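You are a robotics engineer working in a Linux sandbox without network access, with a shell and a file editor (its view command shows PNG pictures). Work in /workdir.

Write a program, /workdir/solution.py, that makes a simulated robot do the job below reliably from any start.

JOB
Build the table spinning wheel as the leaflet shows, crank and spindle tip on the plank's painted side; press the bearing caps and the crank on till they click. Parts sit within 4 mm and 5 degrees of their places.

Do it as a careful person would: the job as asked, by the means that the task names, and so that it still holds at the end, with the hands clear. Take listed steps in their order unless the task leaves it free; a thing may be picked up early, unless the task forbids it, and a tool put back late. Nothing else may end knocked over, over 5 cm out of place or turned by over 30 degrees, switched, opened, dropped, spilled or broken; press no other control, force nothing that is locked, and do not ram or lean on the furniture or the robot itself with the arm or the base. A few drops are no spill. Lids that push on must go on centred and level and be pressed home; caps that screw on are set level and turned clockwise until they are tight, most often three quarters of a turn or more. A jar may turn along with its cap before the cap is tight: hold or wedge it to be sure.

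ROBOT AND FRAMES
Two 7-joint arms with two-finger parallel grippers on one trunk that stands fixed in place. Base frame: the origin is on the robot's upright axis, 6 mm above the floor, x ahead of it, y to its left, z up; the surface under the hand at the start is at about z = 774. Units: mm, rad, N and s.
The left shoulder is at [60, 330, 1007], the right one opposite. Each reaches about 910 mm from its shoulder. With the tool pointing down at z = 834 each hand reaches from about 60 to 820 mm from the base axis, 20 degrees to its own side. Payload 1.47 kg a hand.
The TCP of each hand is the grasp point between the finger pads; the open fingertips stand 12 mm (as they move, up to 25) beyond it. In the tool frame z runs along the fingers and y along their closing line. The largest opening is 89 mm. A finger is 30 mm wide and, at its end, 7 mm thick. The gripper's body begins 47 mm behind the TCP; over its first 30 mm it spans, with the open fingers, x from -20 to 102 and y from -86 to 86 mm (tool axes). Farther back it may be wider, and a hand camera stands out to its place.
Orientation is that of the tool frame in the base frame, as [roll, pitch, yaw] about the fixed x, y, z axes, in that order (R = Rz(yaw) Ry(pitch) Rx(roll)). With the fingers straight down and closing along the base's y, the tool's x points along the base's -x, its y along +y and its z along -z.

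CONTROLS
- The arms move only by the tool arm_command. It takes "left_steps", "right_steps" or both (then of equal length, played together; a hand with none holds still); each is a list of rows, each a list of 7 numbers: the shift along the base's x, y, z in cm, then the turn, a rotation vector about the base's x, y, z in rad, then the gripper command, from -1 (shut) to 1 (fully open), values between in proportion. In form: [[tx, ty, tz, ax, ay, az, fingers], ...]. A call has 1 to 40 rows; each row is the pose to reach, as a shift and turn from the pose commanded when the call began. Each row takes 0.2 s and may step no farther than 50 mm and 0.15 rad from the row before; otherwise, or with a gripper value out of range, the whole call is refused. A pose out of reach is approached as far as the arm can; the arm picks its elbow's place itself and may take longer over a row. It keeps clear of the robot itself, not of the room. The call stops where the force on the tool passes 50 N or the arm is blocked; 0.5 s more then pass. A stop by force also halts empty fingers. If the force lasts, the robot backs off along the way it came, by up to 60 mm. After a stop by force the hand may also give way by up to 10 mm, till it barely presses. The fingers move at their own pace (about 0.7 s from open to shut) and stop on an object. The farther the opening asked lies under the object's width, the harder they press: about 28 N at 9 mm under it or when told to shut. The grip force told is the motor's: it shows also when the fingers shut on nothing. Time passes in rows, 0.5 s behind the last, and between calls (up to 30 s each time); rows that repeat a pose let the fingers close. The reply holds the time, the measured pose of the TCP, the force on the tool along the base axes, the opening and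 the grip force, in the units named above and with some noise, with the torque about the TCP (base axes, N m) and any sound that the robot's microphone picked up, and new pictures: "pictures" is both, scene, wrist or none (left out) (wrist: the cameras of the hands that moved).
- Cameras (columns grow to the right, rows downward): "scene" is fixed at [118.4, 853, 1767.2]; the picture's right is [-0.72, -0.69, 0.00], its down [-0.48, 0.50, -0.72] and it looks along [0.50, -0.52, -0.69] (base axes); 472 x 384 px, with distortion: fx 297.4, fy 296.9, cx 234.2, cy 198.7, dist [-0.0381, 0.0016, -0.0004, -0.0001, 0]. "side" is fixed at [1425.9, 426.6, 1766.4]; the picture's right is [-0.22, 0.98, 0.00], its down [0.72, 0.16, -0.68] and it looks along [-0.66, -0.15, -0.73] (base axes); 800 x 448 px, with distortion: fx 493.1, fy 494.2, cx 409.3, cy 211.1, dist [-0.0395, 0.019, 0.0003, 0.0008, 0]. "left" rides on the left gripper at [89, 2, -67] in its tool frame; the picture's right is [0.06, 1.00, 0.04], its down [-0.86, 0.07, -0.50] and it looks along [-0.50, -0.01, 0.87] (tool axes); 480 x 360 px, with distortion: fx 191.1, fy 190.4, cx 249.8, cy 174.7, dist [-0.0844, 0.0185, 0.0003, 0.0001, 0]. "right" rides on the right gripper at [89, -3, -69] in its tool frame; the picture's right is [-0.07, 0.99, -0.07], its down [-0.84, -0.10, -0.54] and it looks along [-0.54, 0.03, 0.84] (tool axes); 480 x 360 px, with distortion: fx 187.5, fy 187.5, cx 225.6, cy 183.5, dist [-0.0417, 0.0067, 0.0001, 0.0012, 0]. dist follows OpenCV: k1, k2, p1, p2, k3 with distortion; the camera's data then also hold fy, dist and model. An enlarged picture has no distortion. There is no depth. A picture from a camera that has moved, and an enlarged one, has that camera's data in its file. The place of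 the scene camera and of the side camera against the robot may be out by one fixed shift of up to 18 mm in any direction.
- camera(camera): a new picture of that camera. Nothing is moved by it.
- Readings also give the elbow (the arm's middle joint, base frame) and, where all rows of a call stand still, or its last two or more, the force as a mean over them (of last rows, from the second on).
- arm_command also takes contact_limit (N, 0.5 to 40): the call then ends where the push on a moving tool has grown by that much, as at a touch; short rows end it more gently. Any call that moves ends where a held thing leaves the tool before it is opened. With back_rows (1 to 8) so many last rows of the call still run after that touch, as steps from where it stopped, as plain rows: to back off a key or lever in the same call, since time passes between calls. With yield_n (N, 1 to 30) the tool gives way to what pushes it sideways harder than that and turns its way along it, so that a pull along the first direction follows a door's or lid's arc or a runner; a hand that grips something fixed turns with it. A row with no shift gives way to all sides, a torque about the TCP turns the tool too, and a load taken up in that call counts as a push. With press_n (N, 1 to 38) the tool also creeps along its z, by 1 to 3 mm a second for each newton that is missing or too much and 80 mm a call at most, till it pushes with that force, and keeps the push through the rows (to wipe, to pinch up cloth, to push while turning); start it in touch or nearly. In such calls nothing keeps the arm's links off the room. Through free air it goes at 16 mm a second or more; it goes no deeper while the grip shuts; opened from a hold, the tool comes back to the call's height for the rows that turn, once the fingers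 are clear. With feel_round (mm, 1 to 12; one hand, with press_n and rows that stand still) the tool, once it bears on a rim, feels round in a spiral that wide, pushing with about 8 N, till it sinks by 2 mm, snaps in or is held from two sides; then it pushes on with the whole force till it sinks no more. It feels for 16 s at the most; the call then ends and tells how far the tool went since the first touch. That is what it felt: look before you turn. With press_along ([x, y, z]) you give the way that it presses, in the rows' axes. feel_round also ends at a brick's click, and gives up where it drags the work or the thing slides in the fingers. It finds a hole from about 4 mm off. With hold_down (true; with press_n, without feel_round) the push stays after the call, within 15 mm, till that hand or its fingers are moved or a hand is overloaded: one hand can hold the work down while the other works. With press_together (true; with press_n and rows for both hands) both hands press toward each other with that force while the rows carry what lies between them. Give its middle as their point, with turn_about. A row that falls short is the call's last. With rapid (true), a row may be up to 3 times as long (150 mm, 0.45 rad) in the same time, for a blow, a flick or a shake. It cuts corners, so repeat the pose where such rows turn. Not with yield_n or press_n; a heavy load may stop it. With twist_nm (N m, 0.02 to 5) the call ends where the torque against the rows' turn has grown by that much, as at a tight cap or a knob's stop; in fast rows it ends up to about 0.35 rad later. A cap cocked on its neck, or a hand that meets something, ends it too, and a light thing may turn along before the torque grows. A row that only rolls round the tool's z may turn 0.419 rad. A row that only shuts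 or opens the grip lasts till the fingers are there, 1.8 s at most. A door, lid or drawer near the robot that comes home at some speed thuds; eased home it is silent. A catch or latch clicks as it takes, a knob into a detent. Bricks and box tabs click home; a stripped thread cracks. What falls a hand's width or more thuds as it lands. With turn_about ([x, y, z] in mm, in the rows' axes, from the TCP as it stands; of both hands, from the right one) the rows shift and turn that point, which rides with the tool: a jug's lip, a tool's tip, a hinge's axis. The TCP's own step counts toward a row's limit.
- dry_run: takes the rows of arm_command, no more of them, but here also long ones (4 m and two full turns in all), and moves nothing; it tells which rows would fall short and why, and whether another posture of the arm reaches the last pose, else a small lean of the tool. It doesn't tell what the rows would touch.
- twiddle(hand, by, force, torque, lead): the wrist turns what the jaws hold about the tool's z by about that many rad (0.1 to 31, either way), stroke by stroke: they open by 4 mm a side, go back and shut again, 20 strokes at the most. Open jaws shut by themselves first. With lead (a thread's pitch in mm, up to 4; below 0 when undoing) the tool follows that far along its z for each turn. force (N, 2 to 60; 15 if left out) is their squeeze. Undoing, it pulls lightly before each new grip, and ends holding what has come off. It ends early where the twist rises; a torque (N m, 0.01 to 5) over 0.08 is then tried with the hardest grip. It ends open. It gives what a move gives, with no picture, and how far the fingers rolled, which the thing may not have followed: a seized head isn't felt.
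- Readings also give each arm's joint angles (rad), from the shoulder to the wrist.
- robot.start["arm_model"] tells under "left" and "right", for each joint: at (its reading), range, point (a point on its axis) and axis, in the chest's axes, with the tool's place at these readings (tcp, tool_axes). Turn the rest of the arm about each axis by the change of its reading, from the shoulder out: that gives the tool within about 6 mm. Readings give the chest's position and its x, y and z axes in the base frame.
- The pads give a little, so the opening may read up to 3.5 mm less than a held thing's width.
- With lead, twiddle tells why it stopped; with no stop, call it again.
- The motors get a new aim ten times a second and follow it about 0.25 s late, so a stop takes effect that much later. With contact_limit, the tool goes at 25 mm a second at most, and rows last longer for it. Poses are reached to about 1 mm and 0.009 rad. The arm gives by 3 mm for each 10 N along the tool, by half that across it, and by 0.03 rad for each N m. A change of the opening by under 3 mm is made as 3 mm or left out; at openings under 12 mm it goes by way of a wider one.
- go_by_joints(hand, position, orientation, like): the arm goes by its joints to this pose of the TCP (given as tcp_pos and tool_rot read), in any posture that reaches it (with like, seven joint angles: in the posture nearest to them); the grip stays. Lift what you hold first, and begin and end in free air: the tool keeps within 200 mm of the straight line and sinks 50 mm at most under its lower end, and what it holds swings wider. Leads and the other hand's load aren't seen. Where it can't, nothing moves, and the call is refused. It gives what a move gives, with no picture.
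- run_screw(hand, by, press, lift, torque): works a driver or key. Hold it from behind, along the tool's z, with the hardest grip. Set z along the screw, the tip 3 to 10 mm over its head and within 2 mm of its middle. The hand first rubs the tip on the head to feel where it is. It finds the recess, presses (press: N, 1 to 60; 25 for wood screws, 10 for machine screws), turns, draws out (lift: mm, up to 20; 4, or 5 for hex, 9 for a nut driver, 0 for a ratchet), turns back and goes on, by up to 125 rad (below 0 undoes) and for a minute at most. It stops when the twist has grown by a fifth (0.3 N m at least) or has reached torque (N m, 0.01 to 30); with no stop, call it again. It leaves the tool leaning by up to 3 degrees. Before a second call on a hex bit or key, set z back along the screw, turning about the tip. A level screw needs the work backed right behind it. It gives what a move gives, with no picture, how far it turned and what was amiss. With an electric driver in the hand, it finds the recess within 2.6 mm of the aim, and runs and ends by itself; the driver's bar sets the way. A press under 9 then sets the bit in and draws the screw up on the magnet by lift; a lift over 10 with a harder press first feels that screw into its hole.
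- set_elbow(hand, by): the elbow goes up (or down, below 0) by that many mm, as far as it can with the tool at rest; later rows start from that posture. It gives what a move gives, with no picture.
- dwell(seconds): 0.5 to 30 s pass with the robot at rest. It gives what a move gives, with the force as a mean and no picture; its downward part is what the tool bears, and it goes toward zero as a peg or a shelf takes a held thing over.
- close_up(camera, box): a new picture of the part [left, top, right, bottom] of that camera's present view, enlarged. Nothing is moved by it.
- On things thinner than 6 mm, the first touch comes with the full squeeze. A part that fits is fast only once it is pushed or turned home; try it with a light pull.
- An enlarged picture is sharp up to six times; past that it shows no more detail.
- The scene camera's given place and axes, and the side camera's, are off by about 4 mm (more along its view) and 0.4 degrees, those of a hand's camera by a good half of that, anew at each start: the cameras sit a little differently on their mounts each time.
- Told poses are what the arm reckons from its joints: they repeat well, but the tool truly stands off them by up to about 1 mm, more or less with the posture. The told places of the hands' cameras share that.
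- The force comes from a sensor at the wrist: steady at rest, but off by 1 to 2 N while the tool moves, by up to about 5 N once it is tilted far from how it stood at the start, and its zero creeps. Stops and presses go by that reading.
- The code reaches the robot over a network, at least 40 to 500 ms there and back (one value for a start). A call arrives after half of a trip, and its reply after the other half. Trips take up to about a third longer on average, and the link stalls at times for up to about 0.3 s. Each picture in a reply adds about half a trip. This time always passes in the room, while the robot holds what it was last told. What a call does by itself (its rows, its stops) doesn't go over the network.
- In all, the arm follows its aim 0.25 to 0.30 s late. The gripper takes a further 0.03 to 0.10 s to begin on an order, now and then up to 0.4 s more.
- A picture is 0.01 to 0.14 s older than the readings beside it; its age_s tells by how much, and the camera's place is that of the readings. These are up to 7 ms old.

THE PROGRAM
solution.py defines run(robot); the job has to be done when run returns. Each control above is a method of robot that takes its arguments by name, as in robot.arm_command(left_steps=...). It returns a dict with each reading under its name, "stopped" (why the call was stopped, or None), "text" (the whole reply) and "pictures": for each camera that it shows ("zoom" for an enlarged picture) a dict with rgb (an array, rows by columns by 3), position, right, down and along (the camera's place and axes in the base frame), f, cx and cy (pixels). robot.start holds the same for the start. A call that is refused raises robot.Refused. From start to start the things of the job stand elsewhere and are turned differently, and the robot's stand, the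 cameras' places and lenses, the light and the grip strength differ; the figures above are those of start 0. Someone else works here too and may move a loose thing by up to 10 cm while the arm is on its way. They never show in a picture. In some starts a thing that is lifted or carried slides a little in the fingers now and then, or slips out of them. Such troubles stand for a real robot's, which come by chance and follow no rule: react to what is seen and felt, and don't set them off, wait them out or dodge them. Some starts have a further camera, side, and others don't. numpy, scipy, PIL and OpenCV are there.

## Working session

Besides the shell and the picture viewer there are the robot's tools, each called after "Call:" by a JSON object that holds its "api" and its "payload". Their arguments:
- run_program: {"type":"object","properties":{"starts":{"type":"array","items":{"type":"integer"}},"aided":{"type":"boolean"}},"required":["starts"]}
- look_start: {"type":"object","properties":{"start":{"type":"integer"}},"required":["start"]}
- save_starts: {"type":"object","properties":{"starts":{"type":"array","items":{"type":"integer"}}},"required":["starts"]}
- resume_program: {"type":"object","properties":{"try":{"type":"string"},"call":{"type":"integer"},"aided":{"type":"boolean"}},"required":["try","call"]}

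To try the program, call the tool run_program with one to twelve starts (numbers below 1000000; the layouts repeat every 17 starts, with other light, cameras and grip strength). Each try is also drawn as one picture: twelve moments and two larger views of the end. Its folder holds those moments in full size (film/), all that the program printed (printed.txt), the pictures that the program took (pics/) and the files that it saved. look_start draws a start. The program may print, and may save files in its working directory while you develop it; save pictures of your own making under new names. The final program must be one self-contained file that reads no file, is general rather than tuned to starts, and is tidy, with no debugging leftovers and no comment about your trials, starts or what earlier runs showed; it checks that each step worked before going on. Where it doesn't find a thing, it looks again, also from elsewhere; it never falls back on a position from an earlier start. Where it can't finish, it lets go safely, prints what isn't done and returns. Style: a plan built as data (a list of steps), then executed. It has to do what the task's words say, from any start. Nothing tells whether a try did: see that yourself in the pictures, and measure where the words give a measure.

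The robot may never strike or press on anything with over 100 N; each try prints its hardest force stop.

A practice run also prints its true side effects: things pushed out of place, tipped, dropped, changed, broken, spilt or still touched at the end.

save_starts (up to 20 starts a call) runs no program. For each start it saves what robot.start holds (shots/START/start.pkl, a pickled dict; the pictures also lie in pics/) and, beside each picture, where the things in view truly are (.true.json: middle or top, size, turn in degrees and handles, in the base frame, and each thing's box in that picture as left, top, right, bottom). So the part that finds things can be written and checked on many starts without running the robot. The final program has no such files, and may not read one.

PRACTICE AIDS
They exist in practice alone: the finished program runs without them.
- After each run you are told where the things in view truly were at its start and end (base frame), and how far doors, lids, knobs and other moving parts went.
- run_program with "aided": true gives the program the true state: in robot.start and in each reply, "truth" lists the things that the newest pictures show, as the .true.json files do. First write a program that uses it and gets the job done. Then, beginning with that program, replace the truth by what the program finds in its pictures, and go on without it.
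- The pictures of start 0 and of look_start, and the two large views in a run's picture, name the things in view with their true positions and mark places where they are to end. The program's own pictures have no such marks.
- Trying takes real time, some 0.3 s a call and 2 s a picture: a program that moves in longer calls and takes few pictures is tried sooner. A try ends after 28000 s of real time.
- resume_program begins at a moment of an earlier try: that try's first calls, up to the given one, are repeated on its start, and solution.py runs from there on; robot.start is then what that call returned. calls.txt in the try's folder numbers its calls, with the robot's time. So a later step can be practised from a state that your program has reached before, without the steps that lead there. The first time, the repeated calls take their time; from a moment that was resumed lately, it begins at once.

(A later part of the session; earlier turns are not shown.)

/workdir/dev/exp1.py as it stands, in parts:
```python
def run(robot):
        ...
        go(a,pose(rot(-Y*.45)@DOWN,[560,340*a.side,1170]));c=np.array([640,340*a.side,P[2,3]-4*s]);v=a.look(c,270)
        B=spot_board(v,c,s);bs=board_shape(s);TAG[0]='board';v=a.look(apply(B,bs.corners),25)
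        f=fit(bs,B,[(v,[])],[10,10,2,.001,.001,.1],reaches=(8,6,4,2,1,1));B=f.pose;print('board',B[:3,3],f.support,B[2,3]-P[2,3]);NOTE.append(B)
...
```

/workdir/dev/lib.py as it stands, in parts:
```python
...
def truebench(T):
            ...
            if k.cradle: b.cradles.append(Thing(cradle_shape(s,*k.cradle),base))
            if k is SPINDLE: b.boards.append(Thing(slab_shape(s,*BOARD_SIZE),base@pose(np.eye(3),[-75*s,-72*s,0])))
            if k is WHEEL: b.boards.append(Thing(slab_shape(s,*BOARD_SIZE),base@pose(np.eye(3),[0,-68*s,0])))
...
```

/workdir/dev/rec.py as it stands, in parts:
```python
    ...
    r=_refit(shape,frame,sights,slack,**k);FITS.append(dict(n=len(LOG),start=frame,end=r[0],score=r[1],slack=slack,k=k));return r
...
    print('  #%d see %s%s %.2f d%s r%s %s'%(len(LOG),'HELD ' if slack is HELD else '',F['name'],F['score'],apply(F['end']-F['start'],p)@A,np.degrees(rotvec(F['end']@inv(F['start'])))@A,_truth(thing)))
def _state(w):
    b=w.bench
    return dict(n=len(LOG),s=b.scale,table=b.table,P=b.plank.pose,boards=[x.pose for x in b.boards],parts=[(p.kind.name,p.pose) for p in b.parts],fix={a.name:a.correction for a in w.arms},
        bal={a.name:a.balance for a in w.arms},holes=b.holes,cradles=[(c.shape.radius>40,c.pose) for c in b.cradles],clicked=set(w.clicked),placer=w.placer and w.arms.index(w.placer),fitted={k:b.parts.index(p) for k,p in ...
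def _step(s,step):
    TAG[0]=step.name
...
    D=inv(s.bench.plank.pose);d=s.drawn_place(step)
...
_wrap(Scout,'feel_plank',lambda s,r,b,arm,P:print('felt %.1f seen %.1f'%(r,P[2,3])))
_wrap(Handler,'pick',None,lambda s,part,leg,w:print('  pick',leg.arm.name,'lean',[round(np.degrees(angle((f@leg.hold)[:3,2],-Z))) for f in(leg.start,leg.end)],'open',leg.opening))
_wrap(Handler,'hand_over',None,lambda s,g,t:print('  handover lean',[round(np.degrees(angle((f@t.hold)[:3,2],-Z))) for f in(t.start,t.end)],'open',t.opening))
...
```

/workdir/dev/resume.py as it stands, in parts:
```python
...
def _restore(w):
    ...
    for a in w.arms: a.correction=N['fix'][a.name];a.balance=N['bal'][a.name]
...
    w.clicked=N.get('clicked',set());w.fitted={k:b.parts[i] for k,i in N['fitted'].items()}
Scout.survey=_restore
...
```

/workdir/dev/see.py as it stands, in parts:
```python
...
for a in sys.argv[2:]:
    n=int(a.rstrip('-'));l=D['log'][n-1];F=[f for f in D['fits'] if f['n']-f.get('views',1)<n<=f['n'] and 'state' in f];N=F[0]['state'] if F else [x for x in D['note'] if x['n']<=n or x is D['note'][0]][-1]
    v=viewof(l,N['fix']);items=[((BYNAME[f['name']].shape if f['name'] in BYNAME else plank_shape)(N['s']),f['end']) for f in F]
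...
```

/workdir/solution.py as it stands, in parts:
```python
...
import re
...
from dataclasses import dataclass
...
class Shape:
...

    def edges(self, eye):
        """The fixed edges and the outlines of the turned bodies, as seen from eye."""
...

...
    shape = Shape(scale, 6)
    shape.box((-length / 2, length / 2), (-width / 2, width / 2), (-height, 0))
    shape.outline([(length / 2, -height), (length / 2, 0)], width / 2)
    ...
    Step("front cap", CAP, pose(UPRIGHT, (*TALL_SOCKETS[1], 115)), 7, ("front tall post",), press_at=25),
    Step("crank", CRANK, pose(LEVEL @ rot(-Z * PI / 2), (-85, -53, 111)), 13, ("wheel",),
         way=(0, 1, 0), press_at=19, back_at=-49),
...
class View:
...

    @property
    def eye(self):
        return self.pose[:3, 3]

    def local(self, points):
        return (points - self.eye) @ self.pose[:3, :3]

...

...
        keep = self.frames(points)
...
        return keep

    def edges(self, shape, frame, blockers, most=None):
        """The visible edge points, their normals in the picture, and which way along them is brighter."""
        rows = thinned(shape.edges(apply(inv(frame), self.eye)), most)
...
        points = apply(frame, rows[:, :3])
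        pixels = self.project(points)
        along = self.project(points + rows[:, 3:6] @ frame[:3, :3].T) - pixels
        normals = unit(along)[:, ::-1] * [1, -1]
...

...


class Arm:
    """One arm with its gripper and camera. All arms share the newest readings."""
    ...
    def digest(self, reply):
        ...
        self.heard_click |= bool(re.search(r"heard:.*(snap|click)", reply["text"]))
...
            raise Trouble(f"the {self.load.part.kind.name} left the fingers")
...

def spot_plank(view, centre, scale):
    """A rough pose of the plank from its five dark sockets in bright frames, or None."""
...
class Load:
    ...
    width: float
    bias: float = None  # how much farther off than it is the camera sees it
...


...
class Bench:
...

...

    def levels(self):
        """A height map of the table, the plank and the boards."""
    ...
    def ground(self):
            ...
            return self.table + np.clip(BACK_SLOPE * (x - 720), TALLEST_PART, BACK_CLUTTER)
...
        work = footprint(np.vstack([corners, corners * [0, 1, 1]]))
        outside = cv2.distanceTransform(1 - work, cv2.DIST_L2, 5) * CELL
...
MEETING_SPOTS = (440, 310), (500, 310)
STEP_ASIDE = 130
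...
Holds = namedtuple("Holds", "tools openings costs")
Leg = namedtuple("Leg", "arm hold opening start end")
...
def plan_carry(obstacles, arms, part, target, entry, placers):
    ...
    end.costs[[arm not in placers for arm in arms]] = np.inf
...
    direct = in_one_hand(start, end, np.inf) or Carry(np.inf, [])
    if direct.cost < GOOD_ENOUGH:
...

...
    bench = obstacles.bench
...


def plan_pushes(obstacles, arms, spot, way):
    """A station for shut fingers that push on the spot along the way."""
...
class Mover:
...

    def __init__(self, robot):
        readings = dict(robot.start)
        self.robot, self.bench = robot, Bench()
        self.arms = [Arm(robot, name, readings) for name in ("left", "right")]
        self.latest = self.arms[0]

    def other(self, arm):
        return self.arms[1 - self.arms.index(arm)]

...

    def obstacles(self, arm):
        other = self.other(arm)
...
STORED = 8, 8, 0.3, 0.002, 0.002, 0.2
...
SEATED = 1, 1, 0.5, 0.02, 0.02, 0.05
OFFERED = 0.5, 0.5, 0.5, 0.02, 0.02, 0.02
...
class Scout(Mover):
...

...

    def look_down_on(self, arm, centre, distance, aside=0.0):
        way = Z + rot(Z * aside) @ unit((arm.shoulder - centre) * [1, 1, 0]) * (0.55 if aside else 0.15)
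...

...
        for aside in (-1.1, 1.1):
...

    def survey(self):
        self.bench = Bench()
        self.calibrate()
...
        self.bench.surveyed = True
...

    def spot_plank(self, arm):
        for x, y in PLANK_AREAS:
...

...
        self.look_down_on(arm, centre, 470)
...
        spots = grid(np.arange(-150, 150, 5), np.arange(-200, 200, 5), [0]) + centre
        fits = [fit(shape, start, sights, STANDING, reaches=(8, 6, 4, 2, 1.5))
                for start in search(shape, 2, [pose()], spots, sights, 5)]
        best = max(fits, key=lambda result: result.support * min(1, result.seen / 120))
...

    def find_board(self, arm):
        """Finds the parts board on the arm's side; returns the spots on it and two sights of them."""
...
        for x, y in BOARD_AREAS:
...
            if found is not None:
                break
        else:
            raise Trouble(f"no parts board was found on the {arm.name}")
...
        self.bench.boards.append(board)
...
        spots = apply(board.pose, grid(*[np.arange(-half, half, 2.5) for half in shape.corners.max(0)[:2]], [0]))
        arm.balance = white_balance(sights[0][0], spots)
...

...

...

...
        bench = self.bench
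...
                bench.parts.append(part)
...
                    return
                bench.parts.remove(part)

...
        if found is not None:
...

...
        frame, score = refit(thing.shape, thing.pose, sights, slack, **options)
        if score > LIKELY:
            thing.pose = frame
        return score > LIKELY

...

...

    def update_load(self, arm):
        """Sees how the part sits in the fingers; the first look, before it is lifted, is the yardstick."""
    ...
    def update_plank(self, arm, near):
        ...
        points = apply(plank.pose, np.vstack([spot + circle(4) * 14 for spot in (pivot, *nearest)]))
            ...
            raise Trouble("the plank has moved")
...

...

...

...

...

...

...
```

View /workdir/runs/018_start0/film.png

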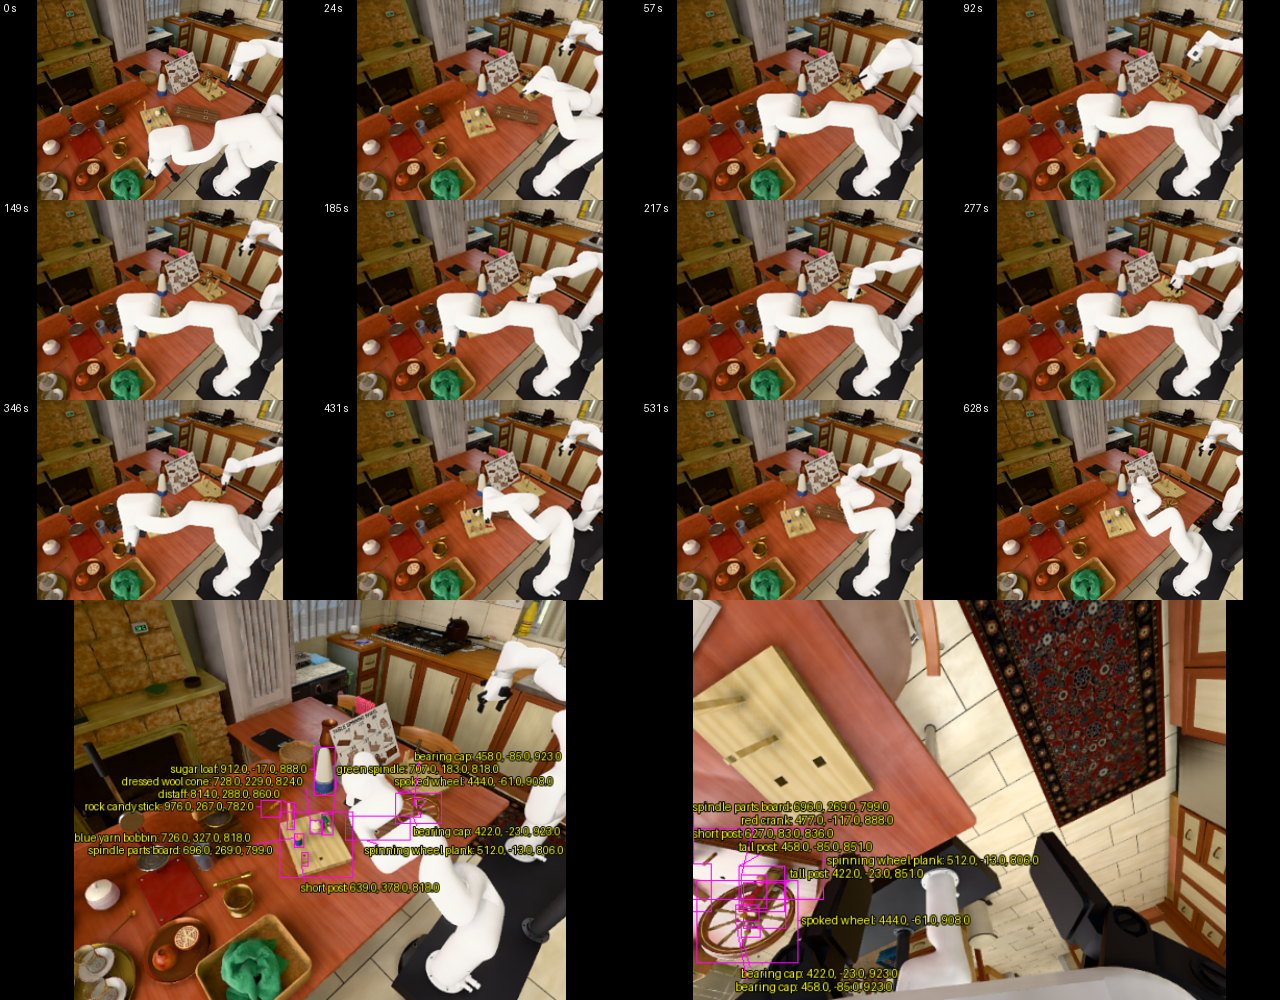

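```bash
cd /workdir && cat > tmp/e.py <<'EOF'
exec(open('dev/ed.py').read())
sub('a_','from collections import namedtuple','from collections import Counter, namedtuple')
sub('c_','(-85, -52, 111)), 14,','(-85, -53, 111)), 13,')
# ---- shapes
sub('b_','''def board_shape(scale):
    shape = Shape(scale, 6)
    length, width, height = BOARD_SIZE
''','''def slab_shape(scale, length, width, height):
    shape = Shape(scale, 6)
''')
# ---- vision
between('d_','    def unhidden(self','    def edges(self','''    def unhidden(self, shape, frame, points, blockers):
        """Which of these points of the shape show in the picture."""
        points = apply(frame, points)
        keep = self.frames(points)
        for solid, place in [(shape, frame), *(blocker for blocker in blockers if blocker[0] is not shape)]:
            back = inv(place)
            keep[keep] = ~solid.hides(apply(back, points[keep]), apply(back, self.eye), -0.25 if solid is shape else -1)
        return keep

''')
sub('d_','self.unhidden(apply(frame, rows[:, :3]), [(shape, frame), *blockers])','self.unhidden(shape, frame, rows[:, :3], blockers)')
sub('d_','''        points = apply(frame, rows[:, :3])
        keep = self.unhidden(points, [(shape, frame), *blockers])
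        return points[keep], rows[keep, 3].astype(int)''','''        rows = rows[self.unhidden(shape, frame, rows[:, :3], blockers)]
        return apply(frame, rows[:, :3]), rows[:, 3].astype(int)''')
# ---- arm
sub('f_','''    @property
    def force(self):''','''    @property
    def dropped(self):
        return bool(self.load) and self.opening < 0.4 * self.load.width

    @property
    def force(self):''')
sub('f_','if self.load and self.opening < 0.4 * self.load.width:','if self.dropped:')
sub('f_','''class Arm:''','''class OutOfReach(Trouble):
    """No hand gets to the place of a part."""


class Arm:''')
# ---- bench
sub('h_','''    bias: float = None  # how much farther off than it is the camera sees it
''','''    bias: float = None  # how much farther off than it is the camera sees it
    aim: np.ndarray = None  # the pose of the tool that was found free for putting it in
    tries: int = 0
''')
sub('h_','''    def levels(self):''','''    def slide(self, support, frame):
        """Notes that the plank or a board has gone to that pose, with all that stands on it."""
        by, area = frame @ inv(support.pose), footprint(support.corners)
        for thing in self.parts + self.cradles:
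            if area[cells(thing.pose[:3, 3])]:
                thing.pose = by @ thing.pose
        self.holes = [apply(by, hole) if area[cells(hole)] else hole for hole in self.holes]
        support.pose = frame

    def levels(self):''')
sub('h_','''        corners = np.vstack([support.corners for support in self.supports])
''','''        strays = [part.middle + circle(8) * (part.shape.radius + 40)
                  for part in self.parts if part.corners[:, 2].min() < self.table + 3]
        corners = np.vstack([support.corners for support in self.supports] + strays)
''')
# ---- planner
sub('i_','''    for place, doing in ((start, "take"), (end, "place")):
        if not any(place.choices()):
            raise Trouble(f"no hand can {doing} the {kind.name}")
''','''    if not any(start.choices()):
        raise Trouble(f"no hand can take the {kind.name}")
    if not any(end.choices()):
        raise OutOfReach(f"no hand can place the {kind.name}")
''')
sub('i_','''def plan_pushes(''','''def plan_drag(obstacles, arms):
    """The arm, the pose of its tool on the peg and the shift that draw the plank nearer, clear of the boards."""
    bench = obstacles.bench
    peg = bench.plank.pose @ pose(position=np.array([*PEG, 20]) * bench.scale)
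    holds = Holds(pose(DOWN, Z * fingertip(8))[None], np.array([PEG_OPENING]), np.zeros(1))
    for turn in (0, 0.5, -0.5, 1, -1):
        shift = rot(Z * turn) @ X * -LONGEST_DRAG
        if not any((footprint(bench.plank.corners + shift) & footprint(board.corners)).any() for board in bench.boards):
            for arm, tool in Station(obstacles, arms, np.zeros((1, 3)), spun(peg, ROUND), holds, shift).choices():
                return arm, tool, shift
    raise Trouble("the plank cannot be drawn nearer")


def plan_pushes(''')
sub('i_','STEP_ASIDE = 130\n','STEP_ASIDE = 130\nPEG_OPENING, LONGEST_DRAG = 24, 45\n')
# ---- mover
sub('j_','''    def nearest_arm(self, point):
        return min(self.arms, key=lambda arm: norm(point - arm.shoulder))
''','''    def viewer(self, point):
        """The arm to look at the point with; one that holds something stays over the work."""
        return min(self.arms, key=lambda arm: norm(point - arm.shoulder) - 200 * bool(arm.load))
''')
# ---- scout
sub('k_','SEATED = ','LYING = 8, 8, 2, 0.1, 0.1, 0.3\nSEATED = ')
between('k_','    def sight(self','    def look_down_on','''    def __init__(self, robot):
        super().__init__(robot)
        self.last_seen = {}

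    def sight(self, arm, points, margin=10.0):
        """An enlarged picture of the points, and what may hide things in it."""
        blockers = [(thing.shape, thing.pose) for thing in self.bench.parts + self.bench.supports]
        for hand in self.arms:
            blockers.append((gripper_shape(round(hand.opening)), hand.pose))
            if hand.load:
                blockers.append((hand.load.part.shape, hand.pose @ hand.load.offset))
        return arm.look(points, margin), blockers

''')
between('k_','    def survey(self','    def spot_plank','''    def two_sights(self, points, distance, arm=None):
        centre, sights = (points.min(0) + points.max(0)) / 2, []
        arm = arm or self.viewer(centre)
        for aside in (-1.1, 1.1):
            self.look_down_on(arm, centre, distance, aside * arm.side)
            sights.append(self.sight(arm, points))
        return sights

    def survey(self):
        self.bench = Bench()
        self.calibrate()
        self.take_stock([self.find_board(arm) for arm in self.arms[::-1]])
        self.bench.surveyed = True
        self.find_missing()

''')
between('k_','    def find_board(self','        spots = apply(board.pose, grid(','''    def find_slab(self, arm, size, centre):
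        """The pose of a board or plank of that size near the centre, by its outline, or None."""
        shape = slab_shape(self.bench.scale, *size)
        self.look_down_on(arm, centre, 470)
        sights = [self.sight(arm, centre, shape.radius + 100)]
        sights = [(view, [blocker for blocker in blockers if blocker[0].radius < 160]) for view, blockers in sights]
        spots = grid(np.arange(-150, 150, 5), np.arange(-200, 200, 5), [0]) + centre
        fits = [fit(shape, start, sights, STANDING, reaches=(8, 6, 4, 2, 1.5))
                for start in search(shape, 2, [pose()], spots, sights, 5)]
        best = max(fits, key=lambda result: result.support * min(1, result.seen / 120))
        return best.pose if best.support > 0.5 else None

    def find_board(self, arm):
        """Finds the parts board on the arm's side; returns the spots on it and two sights of them."""
        shape = slab_shape(self.bench.scale, *BOARD_SIZE)
        for x, y in BOARD_AREAS:
            found = self.find_slab(arm, BOARD_SIZE, np.array([x, y * arm.side, self.bench.table + BOARD_SIZE[2] * shape.scale]))
            if found is not None:
                break
        else:
            raise Trouble(f"no parts board was found on the {arm.name}")
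        board = Thing(shape, found)
        self.bench.boards.append(board)
        sights = self.two_sights(np.vstack([board.corners, board.middle + Z * 170]), 340, arm)
''')
between('k_','    def update(self, arm, thing','    def update_load','''    def lose(self, part):
        self.bench.parts = [other for other in self.bench.parts if other is not part]
        self.last_seen[part.kind] = part.middle

    def find_missing(self):
        known = self.bench.parts + [arm.load.part for arm in self.arms if arm.load]
        for kind in (Counter(step.kind for step in PLAN) - Counter(part.kind for part in known)).elements():
            self.find(kind)

    def find(self, kind):
        """Searches the bench for a part that may lie in any way, first round where it was last seen."""
        bench = self.bench
        first = [self.last_seen[kind]] if kind in self.last_seen else [board.middle for board in bench.boards]
        further = sorted(grid((380, 660), (-420, -140, 140, 420), [0]), key=lambda centre: norm(centre - first[0]))
        rests = [resting(kind.shape(bench.scale), down) for down in kind.downs] + [scaled(kind.stored, bench.scale)]
        for centre in first + further:
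            spots = grid(*[np.arange(-150, 150, 2.5)] * 2, [0]) + centre
            spots[:, 2] = bench.levels()[cells(spots)]
            part, score = self.best_match(kind, rests, spots, self.two_sights(spots, 400), LYING)
            if score > 0.6 * LIKELY:
                bench.parts.append(part)
                if self.inspect(part, LYING):
                    return
                bench.parts.remove(part)

    def relocate(self, support):
        """Looks whether the plank or a board has been moved."""
        size = PLANK_SIZE if support is self.bench.plank else BOARD_SIZE
        found = self.find_slab(self.viewer(support.middle), size, support.pose[:3, 3])
        if found is not None:
            found = min(spun(found, 2), key=lambda frame: norm(frame - support.pose))
            if norm(apply(found - support.pose, support.shape.corners)[:, :2], axis=1).max() > 5:
                self.bench.slide(support, pose(rot(Z * heading(found)), [*found[:2, 3], support.pose[2, 3]]))

    def match(self, thing, sights, slack, **options):
        """Corrects the thing's pose by the sights; whether they show it there."""
        frame, score = refit(thing.shape, thing.pose, sights, slack, **options)
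        if score > LIKELY:
            thing.pose = frame
        return score > LIKELY

    def inspect(self, part, slack):
        return self.match(part, self.two_sights(part.corners, 200 + part.shape.radius), slack)

    def update(self, arm, thing, slack, **options):
        """Looks at a thing from where the arm is."""
        return self.match(thing, [self.sight(arm, thing.corners)], slack, **options)

''')
sub('k_','if not self.update(arm, plank, (8, 8, 0.02, 1e-4, 1e-4, 0.01), points, pivot=pivot):','if not self.match(plank, [self.sight(arm, points)], (8, 8, 0.02, 1e-4, 1e-4, 0.01), pivot=pivot):')
# ---- handler
sub('l_','def pick(self, part, leg):','def pick(self, part, leg, way_out):')
sub('l_','''        self.update_load(arm)
        self.lift(arm)
''','''        self.update_load(arm)
        if way_out[2] > 0.5:
            self.lift(arm)
        else:
            self.creep(arm, shifted(arm.pose, way_out * 25))
''')
between('l_','    def lower(self','    def release','''    def offer(self, arm, hover):
        """Brings the load to that pose of the tool and sees how it sits, from higher up if it is hidden there."""
        obstacles, load = self.obstacles(arm), arm.load
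        spots = apply(load.offset, thinned(load.part.shape.cloud, 40))
        tools = shifted(np.tile(hover, (7, 1, 1)), np.outer(np.arange(7) * 15, Z))
        tools = arm.eased(tools, tools[:, :3, 3])
        hidden = np.array([obstacles.hidden_share(apply(tool, spots), (tool @ arm.mount)[:3, 3]) for tool in tools])
        best = np.argmin(np.maximum(hidden, 0.2) + np.isinf(arm.strain(tools, 1)))
        self.cross(arm, tools[best])
        if hidden[best] < 0.5 and not self.update_load(arm):
            raise Trouble(f"the {load.part.kind.name} was not seen in the fingers")
        self.creep(arm, hover)

    def lower(self, arm, target, way, depth):
        """Slides the load to the target till it bears, feeling round if it catches; returns how far it is short."""
        def shortfall():
            return (target - arm.pose @ arm.load.offset)[:3, 3] @ way

        arm.settle(shifted(target, -way * (depth + 4)) @ inv(arm.load.offset), arm.load.offset[:3, 3])
        arm.nudge(way * (depth + 9), pace=2.5, contact_limit=TOUCH)
        if depth and shortfall() > HOME:
            arm.command(np.zeros((5, 6)), press_n=9, feel_round=3, press_along=way.tolist())
        return shortfall()

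''')
sub('l_','HOVER = 12\n','HOVER, HOME = 12, 3.5\n')
sub('l_','''        self.travel(arm, shifted(target, Z * HOVER) @ inv(arm.load.offset))
        self.update_load(arm)
''','''        self.travel(arm, shifted(target, Z * HOVER) @ inv(arm.load.offset))
        self.update_load(arm)
''')
# ---- builder
sub('m_','TRIES = 8','TRIES = 14\nTOLERANCE, TILT_TOLERANCE = 4.0, np.radians(5)')
sub('m_','self.fitted, self.clicked = {}, set()','self.fitted, self.clicked = {}, set()\n        self.placer, self.plank_drawn = None, False')
sub('m_','''    def plan(self, step):''','''    def sits_right(self, step, part):
        place = min(spun(self.drawn_place(step), step.kind.turns), key=lambda frame: norm(frame - part.pose))
        tilt = angle(part.pose[:3, 2], place[:3, 2]) if step.kind.turns == ROUND else norm(rotvec(part.pose @ inv(place)))
        return norm(apply(part.pose - place, part.shape.middle)) < TOLERANCE and tilt < TILT_TOLERANCE

    def plan(self, step):''')
sub('m_','''            self.find(step.kind)
''','''            raise Trouble(f"no {step.kind.name} was found")
''')
between('m_','    def insert(self',None,'''    def draw_plank_nearer(self):
        arm, tool, shift = plan_drag(Obstacles(self.bench), self.arms)
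        arm.asked_opening, self.plank_drawn = PEG_OPENING, True
        self.travel(arm, tool)
        arm.grip(0)
        arm.nudge(shift, pace=3)
        arm.grip(PEG_OPENING)
        self.bench.slide(self.bench.plank, shifted(self.bench.plank.pose, shift))
        self.review()

    def fetch(self, step):
        """Gets a part for the step into a grip that can put it in, or to a spot from where that can be done."""
        try:
            part, (_, legs), arrives = self.plan(step)
        except OutOfReach:
            if self.plank_drawn:
                raise
            return self.draw_plank_nearer()
        half_in = norm((part.pose - self.place(step))[:3, 3]) < 15
        self.pick(part, legs[0], -self.way(step) if half_in else Z)
        if len(legs) == 2:
            self.hand_over(*legs)
        last = legs[-1]
        if arrives:
            last.arm.load.aim = last.end @ last.hold
        else:
            self.set_down(last.arm, last.end)

    def aim(self, step, arm):
        """The turn about its own z with which the load can be put in as it is held, or None."""
        load, place = arm.load, self.place(step)
        frames = spun(place, step.kind.turns)
        if load.aim is not None:
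            off = norm(carried(frames @ inv(load.offset) - load.aim, np.eye(3) * -30), axis=-1).max(-1)
            if off.min() < 6:
                return inv(place) @ frames[off.argmin()]
        for _, load.aim in held_station(Obstacles(self.bench), arm, frames, self.entry(step)).choices():
            return inv(place) @ load.aim @ load.offset
        return None

    def insert(self, step, arm):
        """Puts the load in its place, or sets it aside if its grip does not serve."""
        load = arm.load
        load.tries += 1
        if load.part.kind is not step.kind or load.tries > 3 or self.aim(step, arm) is None:
            return self.put_away(arm)
        aim = load.aim
        self.make_room(step, arm, aim)
        self.offer(arm, shifted(aim, self.entry(step)))
        if not step.on:
            self.update_plank(arm, self.place(step)[:3, 3])
        seen = [self.update(arm, self.fitted[name], STANDING) for name in step.on]
        if seen and not any(seen) and load.tries == 1:
            raise Trouble(f"the {step.on[0]} is not seen in its place")
        turn = self.aim(step, arm)
        if turn is None or norm(motion(aim, load.aim)[3:]) > 0.25:
            raise Trouble(f"the {step.name} has slid in the fingers")
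        target, way = self.place(step) @ turn, self.way(step)
        arm.way_back = [shifted(target, self.entry(step)) @ inv(load.offset)]
        shortfall = self.lower(arm, target, way, step.depth * self.bench.scale)
        if abs(shortfall) > HOME + 1:
            raise Trouble(f"the {step.name} does not go in")
        self.release(arm)
        part, self.placer = load.part, arm
        part.pose = shifted(part.pose, way * shortfall) @ inv(turn)
        if not (self.update(arm, part, SEATED) and self.sits_right(step, part)):
            self.check(step, part)
        self.fitted[step.name] = part

    def check(self, step, part):
        """Makes sure by a close look that the part sits in the step's place."""
        if not self.inspect(part, SEATED):
            self.lose(part)
            raise Trouble(f"the {step.name} is gone from its place")
        if not self.sits_right(step, part):
            raise Trouble(f"the {step.name} sits askew")

    def press_home(self, step):
        way, backer = self.way(step), self.other(self.placer) if step.back_at else None
        if backer and not backer.parked:
            arm, tool = self.plan_press(step, [self.placer], self.obstacles(self.placer))
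        else:
            arm, tool = self.plan_press(step, [self.placer] if backer else self.arms, Obstacles(self.bench))
            self.make_room(step, arm, tool)
        self.reach_for(arm, shifted(tool, -way * 3), way)
        self.press(arm, way, backer)
        self.withdraw(arm)
        arm.grip(FULL_OPENING)
        if backer:
            self.park_both()
        if not arm.heard_click:
            raise Trouble(f"the {step.name} did not click")

    def advance(self, step):
        """Brings the step one move nearer to being done."""
        holders = [arm for arm in self.arms if arm.load]
        for arm in self.arms:
            arm.heard_click = False
        try:
            if holders:
                self.insert(step, holders[0])
            elif step.name in self.fitted:
                self.press_home(step)
            else:
                self.fetch(step)
        finally:
            if any(arm.heard_click for arm in self.arms):
                self.clicked.add(step.name)

    def free_hands(self):
        """Takes note of what has been dropped, and takes the hands out from among the things."""
        for arm in (self.latest, self.other(self.latest)):
            if arm.dropped:
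                arm.load.part.pose = arm.pose @ arm.load.offset
                self.lose(arm.load.part)
                arm.load = None
        if not any(arm.parked for arm in self.arms):
            self.park_both()
        for arm in self.arms:
            self.withdraw(arm)
            arm.grip(0 if arm.load else FULL_OPENING)

    def review(self):
        """Looks over the whole bench; a step whose part is not in its place any more counts as open."""
        self.free_hands()
        for support in self.bench.supports[:1 if any(arm.load for arm in self.arms) else None]:
            self.relocate(support)
        for end in (-1, 1):
            group = {step: self.fitted[step.name] for step in PLAN if step.name in self.fitted and step.seat[0, 3] * end > 0}
            if not group:
                continue
            sights = self.two_sights(np.vstack([part.corners for part in group.values()]), 320)
            self.match(self.bench.plank, sights, STANDING)
            for step, part in group.items():
                fine = self.match(part, sights, SEATED) and self.sits_right(step, part)
                if not (fine or step.name in self.clicked or self.attempt(self.check, step, part)):
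                    del self.fitted[step.name]
        self.find_missing()

    def let_go(self):
        self.free_hands()
        for arm in self.arms:
            if arm.load:
                self.put_away(arm)
        self.park_both()

    def attempt(self, action, *arguments, times=1):
        """Whether the action went through without trouble, in so many tries."""
        for _ in range(times):
            try:
                action(*arguments)
                return True
            except (Trouble, self.robot.Refused) as trouble:
                print(f"Trouble: {trouble}")
        return False

    def open_steps(self):
        return [step for step in PLAN if step.name not in self.fitted or step.press_at and step.name not in self.clicked]

    def build(self):
        """Works on the first open step; after a trouble and at the end it looks over everything."""
        tries = Counter()
        while self.open_steps():
            step = self.open_steps()[0]
            tries[step] += 1
            if tries[step] > TRIES:
                return
            if not (self.attempt(self.advance, step) and self.open_steps()):
                self.attempt(self.review, times=3)


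def run(robot):
    builder = Builder(robot)
    if builder.attempt(builder.survey, times=3):
        builder.build()
    builder.attempt(builder.let_go, times=3)
    left = [step.name for step in builder.open_steps()]
    print(f"Not done: {', '.join(left)}" if left else "The spinning wheel is built.")
''')
# ---- dev
sub('/workdir/dev/lib.py','board_shape(s)','slab_shape(s,*BOARD_SIZE)',0)
sub('/workdir/dev/resume.py','board_shape(s)','slab_shape(s,*BOARD_SIZE)',0)
between('/workdir/dev/rec.py','def _upd(','def _state','''def _upd(s,r,b,thing,sights,slack,*a,**k):
    F=FITS[-1];p=k.get('pivot',thing.shape.middle);A=k['axes'][:,[1,2,0]] if slack is HELD else np.eye(3);F['name']=thing.kind.name if thing.kind else 'plank';F['state']=_state(s);F['views']=len(sights)
    print('  #%d see %s%s %.2f d%s r%s %s'%(len(LOG),'HELD ' if slack is HELD else '',F['name'],F['score'],apply(F['end']-F['start'],p)@A,np.degrees(rotvec(F['end']@inv(F['start'])))@A,_truth(thing)))
''')
between('/workdir/dev/rec.py','def _step(',"_wrap(Scout,'feel_plank'",'''def _step(s,step):
    TAG[0]=step.name
    if not any(a.load for a in s.arms): NOTE.append(_state(s));print('== #%d t=%.0f %s'%(len(LOG),s.arms[0].readings['clock'],step.name))
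def _done(s,r,b,step,p):
    D=inv(s.bench.plank.pose);d=s.drawn_place(step)
    print('  off',step.name,(apply(p.pose-d,p.shape.middle))@D[:3,:3].T,np.degrees(rotvec(p.pose@inv(d)))@D[:3,:3].T,'' if r else 'WRONG')
_wrap(Scout,'match',_upd);_wrap(Builder,'advance',None,_step);_wrap(Builder,'sits_right',_done)
_wrap(Builder,'review',None,lambda s:print('== #%d review'%len(LOG)))
_wrap(Bench,'slide',None,lambda s,t,f:print('  SLIDE',motion(t.pose,f)*[1,1,1,57,57,57]))
_wrap(Scout,'find',None,lambda s,k:print('  #%d FIND'%len(LOG),k.name,s.last_seen.get(k)))
_wrap(Scout,'find_slab',lambda s,r,b,arm,size,c:print('  #%d slab'%len(LOG),None if r is None else r[:3,3]-c))
_wrap(Scout,'best_match',lambda s,r,b,kind,rests,*a:len(rests)>1 and print('  #%d best'%len(LOG),r[0].middle,r[0].pose[2,:3],'%.2f'%r[1]))
''')
sub('/workdir/dev/rec.py','lambda s,part,leg:print','lambda s,part,leg,w:print')
sub('/workdir/dev/rec.py',"clicked=set(w.clicked),","clicked=set(w.clicked),placer=w.placer and w.arms.index(w.placer),")
sub('/workdir/dev/resume.py',"    w.clicked=","    w.placer=w.arms[N.get('placer') or 0];w.latest=max(w.arms,key=lambda a:(not a.parked,a is w.placer))\n    w.clicked=")
sub('/workdir/dev/see.py',"if f['n']==n and","if f['n']-f.get('views',1)<n<=f['n'] and")
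EOF
python3 tmp/e.py && python3 dev/resume.py 018_start0 287 && dev/build.sh tmp/resume.py && python3 -m pyflakes solution.py 2>&1 | head
```

```text
python3.13: No module named pyflakes
```

Call:
{"api": "resume_program", "payload": {"try": "018_start0", "call": 287, "aided": true}}

```text
start 0: the program ran to its end; ended at 939 s after 194 calls; force stops 0; side effects: none; picture: runs/019_start0/film.png
truly, at the start (base frame, mm): spinning wheel plank middle [512.0, -13.0, 806.0], turned 30.0 degrees; tall post middle [586.0, -333.0, 847.0], turned 76.0 degrees; short post middle [640.0, 379.0, 818.0], turned 64.0 degrees; tall post middle [560.0, -427.0, 847.0], turned 75.0 degrees; short post middle [609.0, 317.0, 818.0], turned -26.0 degrees; spoked wheel middle [667.0, -406.0, 887.0], turned -105.0 degrees; green spindle middle [706.0, 182.0, 818.0], turned -116.0 degrees; distaff middle [814.0, 288.0, 860.0], turned 155.0 degrees; dressed wool cone middle [727.0, 229.0, 824.0], turned -91.0 degrees; blue yarn bobbin middle [727.0, 327.0, 818.0], turned 99.0 degrees; bearing cap middle [514.0, -300.0, 808.0], turned -10.0 degrees; bearing cap middle [483.0, -409.0, 808.0], turned -59.0 degrees; red crank middle [576.0, 254.0, 815.0], turned -49.0 degrees; small green t-shirt middle [466.0, 748.0, 809.0], its own corners (two of the hem, then the upper outer ends) [[441.0, 702.0, 781.0], [453.0, 766.0, 781.0], [453.0, 835.0, 781.0], [497.0, 679.0, 781.0]], the middle of its top edge [485.0, 801.0, 802.0], 20% lying open; small wicker basket middle [460.0, 747.0, 811.0], turned -95.0 degrees; saffron mortar middle [677.0, 646.0, 808.0], turned -95.0 degrees
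truly, at the end (base frame, mm): spinning wheel plank middle [512.0, -13.0, 806.0], turned 30.0 degrees; tall post middle [422.0, -24.0, 851.0], turned 30.0 degrees; short post middle [653.0, 39.0, 822.0], turned 30.0 degrees; tall post middle [458.0, -85.0, 851.0], turned 30.0 degrees; short post middle [627.0, 83.0, 822.0], turned -150.0 degrees; spoked wheel middle [444.0, -61.0, 908.0], turned 30.0 degrees; green spindle middle [651.0, 42.0, 852.0], turned 30.0 degrees; distaff middle [539.0, 59.0, 864.0], turned 178.0 degrees; dressed wool cone middle [539.0, 59.0, 927.0], turned 178.0 degrees; blue yarn bobbin middle [588.0, -26.0, 822.0], turned 69.0 degrees; bearing cap middle [422.0, -24.0, 923.0], turned 29.0 degrees; bearing cap middle [458.0, -85.0, 923.0], turned -150.0 degrees; red crank middle [477.0, -117.0, 888.0], turned 30.0 degrees; small green t-shirt middle [466.0, 748.0, 809.0], its own corners (two of the hem, then the upper outer ends) [[441.0, 702.0, 781.0], [453.0, 766.0, 781.0], [453.0, 835.0, 781.0], [497.0, 679.0, 781.0]], the middle of its top edge [485.0, 801.0, 802.0], 20% lying open; small wicker basket middle [460.0, 747.0, 811.0], turned -95.0 degrees; saffron mortar middle [677.0, 646.0, 808.0], turned -95.0 degrees
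```

```bash
cd /workdir; dev/p.sh 019_start0; cp src/*.py bak/ctx3/
```

```text
--- 019_start0
== #2 t=572 rear short post
  pick left lean [0, 0] open 32
  #4 see short post 0.78 d[-0.7 -0.3 -0. ] r[-0.   0.  -1.4] err [-0.3 -0.7  0.1]
  #11 see HELD short post 0.81 d[-0.4  0.5  0.1] r[ 0.2 -0.6  0.1] err [-1.2 -1.4 -0. ]
  #11-23 rocked
  #27 see HELD short post 0.79 d[0.6 0.  1.1] r[-0.1  0.1  0.1] err [-0.3  0.9 -0.6]
  #28 see plank 0.98 d[-0.6  0.7 -0. ] r[ 0.  0. -0.] err [-0.3  0.8  0.8]
   #32 stopped in row 10 (left hand): F changed by as much as was asked [0.3, 0.1, 0.4]
  #32 short -1.0 w 21.5
  #36 see short post 0.81 d[ 0.4 -0.4 -0.4] r[ 0.5  0.4 -0.2] err [-0.3  0.4  0.6]
  off rear short post [-0.3 -0.1 -0.4] [ 0.9  0.1 -0.3] 
== #36 t=637 front short post
  pick left lean [0, 0] open 32
  #38 see short post 0.77 d[-0.1  0.2 -0. ] r[ 0.   0.  -0.7] err [-1.2 -0.1 -0. ]
  #45 see HELD short post 0.74 d[-0.3  0.1  0.5] r[-0. -1. -0.] err [-1.9  1.1 -0.5]
  #53 see HELD short post 0.77 d[-0.1  0.3  0.3] r[ 0.1  0.7 -0. ] err [-0.5  1.7 -0.5]
  #54 see plank 0.95 d[ 0.3  0.  -0. ] r[-0. -0.  0.] err [0.  0.8 0.8]
   #58 stopped in row 6 (left hand): F changed by as much as was asked [0.1, 0.1, -0.4]
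   #59 the left tool went since the first touch: [-0.9, 0.2, -14.5] | stopped in row 5 (left hand): it sank and bears again, or is held from two sides [0.3, -0.2, 0.5]
  #59 short -1.4 w 21.5
  #63 see short post 0.81 d[ 0.4 -0.7 -0.5] r[0.5 0.3 0.2] err [0.2 0.2 0.5]
  off front short post [-0.5  0.2 -0.5] [0.9 0.  0. ] 
== #63 t=681 spindle
  pick left lean [15, 0] open 36
  #65 see spindle 0.69 d[ 0.5  1.3 -0. ] r[-0. -0. -0.] err [-1.8  0.5  0.4]
  #73 see HELD spindle 0.47 d[-0.9  0.4 -0.1] r[-0.3  0.3  0.2] err [-1.7  0.6  0.3]
  #81 see HELD spindle 0.74 d[ 0.2 -0.2  0.3] r[ 0.1 -0.3  0. ] err [ 1.2 -1.4 -0.5]
  #82 see short post 0.68 d[ 0.3  0.1 -0. ] r[-0.  -0.  -1.6] err [-0.   0.5  0.6]
  #83 see short post 0.53 d[ 0.5 -0.3 -0. ] r[ 0.   0.  -0.2] err [ 0.8 -0.1  0.5]
   #87 stopped in row 9 (left hand): F changed by as much as was asked [0.2, -0.3, -0.1]
  #87 short -1.1 w 25.2
  #91 see spindle 0.75 d[-1.   0.5 -0.4] r[ 0.6  0.3 -0.5] err [-0.3  0.3  0.7]
  off spindle [-0.3  0.2 -0.4] [ 0.6  0.1 -0.5] 
== #91 t=723 distaff
  pick left lean [30, 30] open 20
  #93 see distaff 0.60 d[ 0.3  0.1 -0. ] r[-0.  0. -0.] err [-0.7 -0.3 -0.2]
  #100 see HELD distaff 0.45 d[0.1 0.  0.1] r[-0.1  0.  -0.1] err [-0.6  0.6 -0.2]
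  #108 see HELD distaff 0.52 d[-0.2  0.  -0.1] r[-0.1 -0.2 -0.1] err [0.3 0.3 0.5]
  #109 see plank 0.82 d[-0.  -0.5  0. ] r[-0.  -0.   0.1] err [0.1 0.2 0.8]
   #111 stopped in row 5 (left hand): F changed by as much as was asked [-0.9, -1.7, -0.1]
   #112 the left tool went since the first touch: [-2.3, -1.3, -0.5] [0.4, 0.4, 7.9]
  #112 short -1.8 w 9.6
  #116 see distaff 0.68 d[ 1.4  1.2 -0.1] r[-0.2  0.9 -0. ] err [-0.3  0.2  1.2]
  off distaff [-0.1 -0.2 -0.1] [0.  0.2 0.9] 
== #116 t=781 wool cone
  pick left lean [15, 15] open 55
  #118 see wool cone 0.52 d[1.4 0.2 0. ] r[-0. -0. -0.] err [0.1 0.3 0.4]
  #125 see HELD wool cone 0.57 d[ 0.4 -0.1 -1. ] r[-0.2  0.1 -0.1] err [0.2 0.4 1.5]
  #132 see HELD wool cone 0.60 d[0.7 0.  0. ] r[-0.1 -0.3 -0. ] err [ 1.  -0.9  1.4]
  #133 see distaff 0.62 d[ 0.4 -0.3 -0. ] r[ 0.  -0.  -1.9] err [ 0.1 -0.1  1.2]
   #137 stopped in row 22 (left hand): F changed by as much as was asked [0.0, -0.8, -0.6]
  #137 short -2.1 w 45.1
  #141 see wool cone 0.65 d[ 0.5 -0.3  0.1] r[ 0.7  0.1 -0. ] err [ 1.1 -0.7  2.8]
  off wool cone [ 0.8 -1.7  0. ] [ 0.5  0.1 -1.3] 
== #141 t=825 bobbin
  pick left lean [0, 0] open 43
  #143 see bobbin 0.83 d[ 0.1  0.2 -0. ] r[ 0.  0. -0.] err [-0.2  0.4  0.4]
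  #150 see HELD bobbin 0.68 d[-0.1  0.3 -0.1] r[-0.  -0.1 -0. ] err [-0.3  0.1  0.5]
  #158 see HELD bobbin 0.74 d[ 0.2 -0.1  0.1] r[ 0.1 -0.   0. ] err [-0.1 -0.2  0. ]
  #159 see plank 0.79 d[0.6 0.2 0. ] r[ 0. -0.  0.] err [0.7 0.4 0.8]
   #163 stopped in row 20 (left hand): F changed by as much as was asked [-0.4, 0.6, 0.3]
  #163 short -0.1 w 32.9
  #167 see bobbin 0.85 d[ 0.1 -0.2 -0.1] r[-0.1 -0.1  0. ] err [0.2 0.2 0.4]
  off bobbin [-0.4 -0.  -0.1] [ 0.1  0.1 -0.2] 
== #167 review
  #172 slab [ 0.7  0.4 -0. ]
  #174 slab [-0.6  0.  -0. ]
  #177 slab [ 1.4  0.1 -0. ]
  #182 see plank 0.73 d[-0.6 -0.9 -0. ] r[ 0.  -0.  -0.2] err [ 0.1 -0.5  0.8]
  #182 see tall post 0.44 d[ 0.3 -0.1 -0.2] r[ 0.2 -0.2  0.2] err [ 0.7 -0.1  0.4]
  off rear tall post [ 0.8 -0.2 -0.6] [-0.  -0.1 -0.4] 
  #182 see tall post 0.32 d[ 0.7 -0.3 -0. ] r[ 0.2 -0.4  0.9] err [-0.5 -0.1  0.7]
  #186 see tall post 0.40 d[ 0.5 -0.4 -0. ] r[ 0.2 -0.2  0. ] err [ 0.  -0.4  0.7]
  off front tall post [ 0.9 -0.1 -0.3] [-0.  -0.1 -0.1] 
  #186 see wheel 0.56 d[ 0.  -0.1 -0.9] r[0.  0.  0.7] err [ 0.6 -0.9 -0.5]
  off wheel [ 1.  -0.1 -1.7] [0.1 0.2 0.4] 
  #186 see bearing cap 0.33 d[-0.1 -0.2  0. ] r[ 0.2  0.1 -0.2] err [0.8 0.  1.8]
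  #186 see bearing cap 0.39 d[ 0.1 -0.8 -0.1] r[ 0.1 -0.4  0.4] err [-0.  -0.5  2. ]
  off front cap [ 0.9 -0.1 -0.4] [-1.1 -0.5  0.1] 
  #186 see crank 0.59 d[-0.7  1.1 -0. ] r[-1.3 -0.5 -1.4] err [-0.3 -0.3  0.4]
  off crank [ 1.3 -0.6 -2.3] [-1.1 -0.2 -1.4] 
  #191 see plank 0.79 d[-0.5  1.  -0. ] r[-0.   0.   0.1] err [-0.4  0.6  0.8]
  #191 see short post 0.47 d[-0.2 -0.5 -0.3] r[-0.6 -0.6  2.1] err [-0.3 -0.1  0.3]
  off rear short post [-0.3 -0.4 -0.8] [ 0.  -0.1  0.2] 
  #191 see short post 0.52 d[-0.2 -0.1 -0.6] r[-0.9 -0.8 -0.4] err [-0.4 -0.2 -0.1]
  off front short post [ 0.1 -0.3 -1.1] [-0.3 -0.2 -0.6] 
  #191 see spindle 0.60 d[-0.1 -1.1 -0.8] r[0.3 0.1 0.6] err [-0.4 -0.9 -0.1]
  off spindle [-0.5 -0.8 -1.1] [0.9 0.1 0.1] 
  #191 see distaff 0.53 d[-0.8  0.4  0.1] r[ 0.1 -0.2 -0. ] err [-0.7  0.3  1.3]
  off distaff [-0.1 -0.4 -0. ] [-0.  -0.  -0.9] 
  #191 see wool cone 0.41 d[-1.1 -0.4 -0.8] r[ 0.2 -1.1 -0. ] err [-0.  -1.1  2. ]
  off wool cone [-0.2 -2.  -0.8] [ 0.2 -0.9 -1.2] 
  #191 see bobbin 0.59 d[-0.7 -0.1 -0. ] r[ 0.1 -0.2 -0. ] err [-0.5  0.1  0.4]
  off bobbin [-0.  -0.4 -0.1] [ 0.1 -0.2 -0.1] 
The spinning wheel is built.
```

View /workdir/runs/019_start0/film.png

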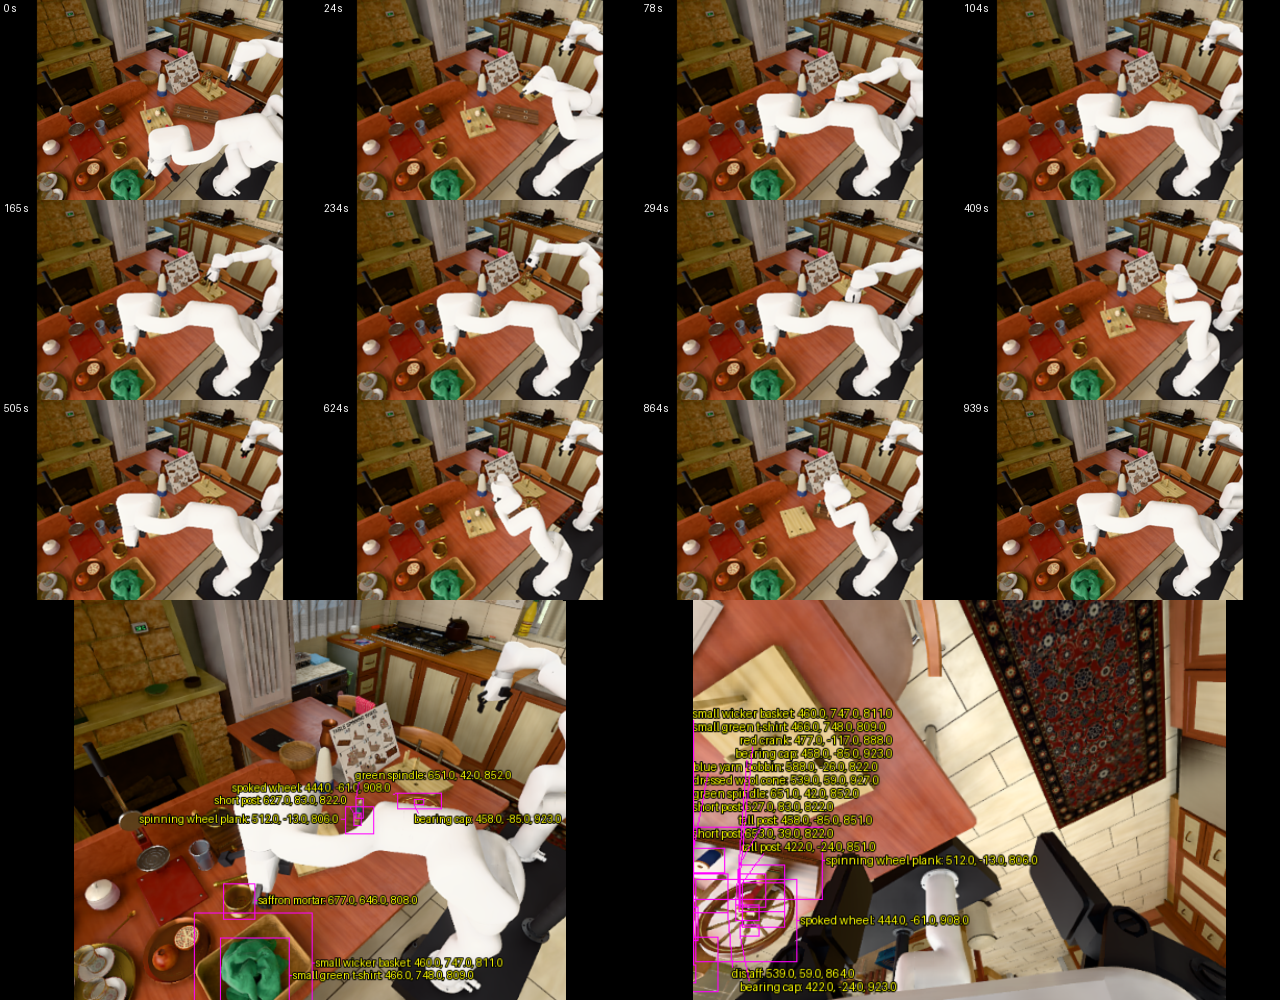

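```bash
cd /workdir
rm -f tmp/a.png; python3 - <<'EOF'
import pickle
D=pickle.load(open('/workdir/runs/019_start0/log.pkl','rb'))
print([l['n'] for l in D['log'] if l['call']=='close_up'][-9:])
print(D['log'][181]['truth'][:2])
EOF
python3 dev/see.py 019_start0 180 182 184 186 189 191; ls runs/019_start0; tail -3 runs/019_start0/calls.txt
```

```text
[172, 174, 177, 180, 182, 184, 186, 189, 191]
[{'name': 'spinning wheel plank', 'centre': [512.0, -13.0, 806.0], 'size': [374.0, 153.0, 65.0], 'yaw': 30.0, 'tilt': 0, 'foot_top_z': [774.0, 839.0]}, {'name': 'tall post', 'centre': [422.0, -24.0, 851.0], 'size': [29.0, 16.0, 136.0], 'yaw': 30.0, 'tilt': 0, 'foot_top_z': [783.0, 918.0]}]
calls.txt
film
film.png
log.pkl
pics
printed.txt
solution.py
479 932.0 s arm_command
480 933.1 s arm_command
481 938.8 s arm_command
```

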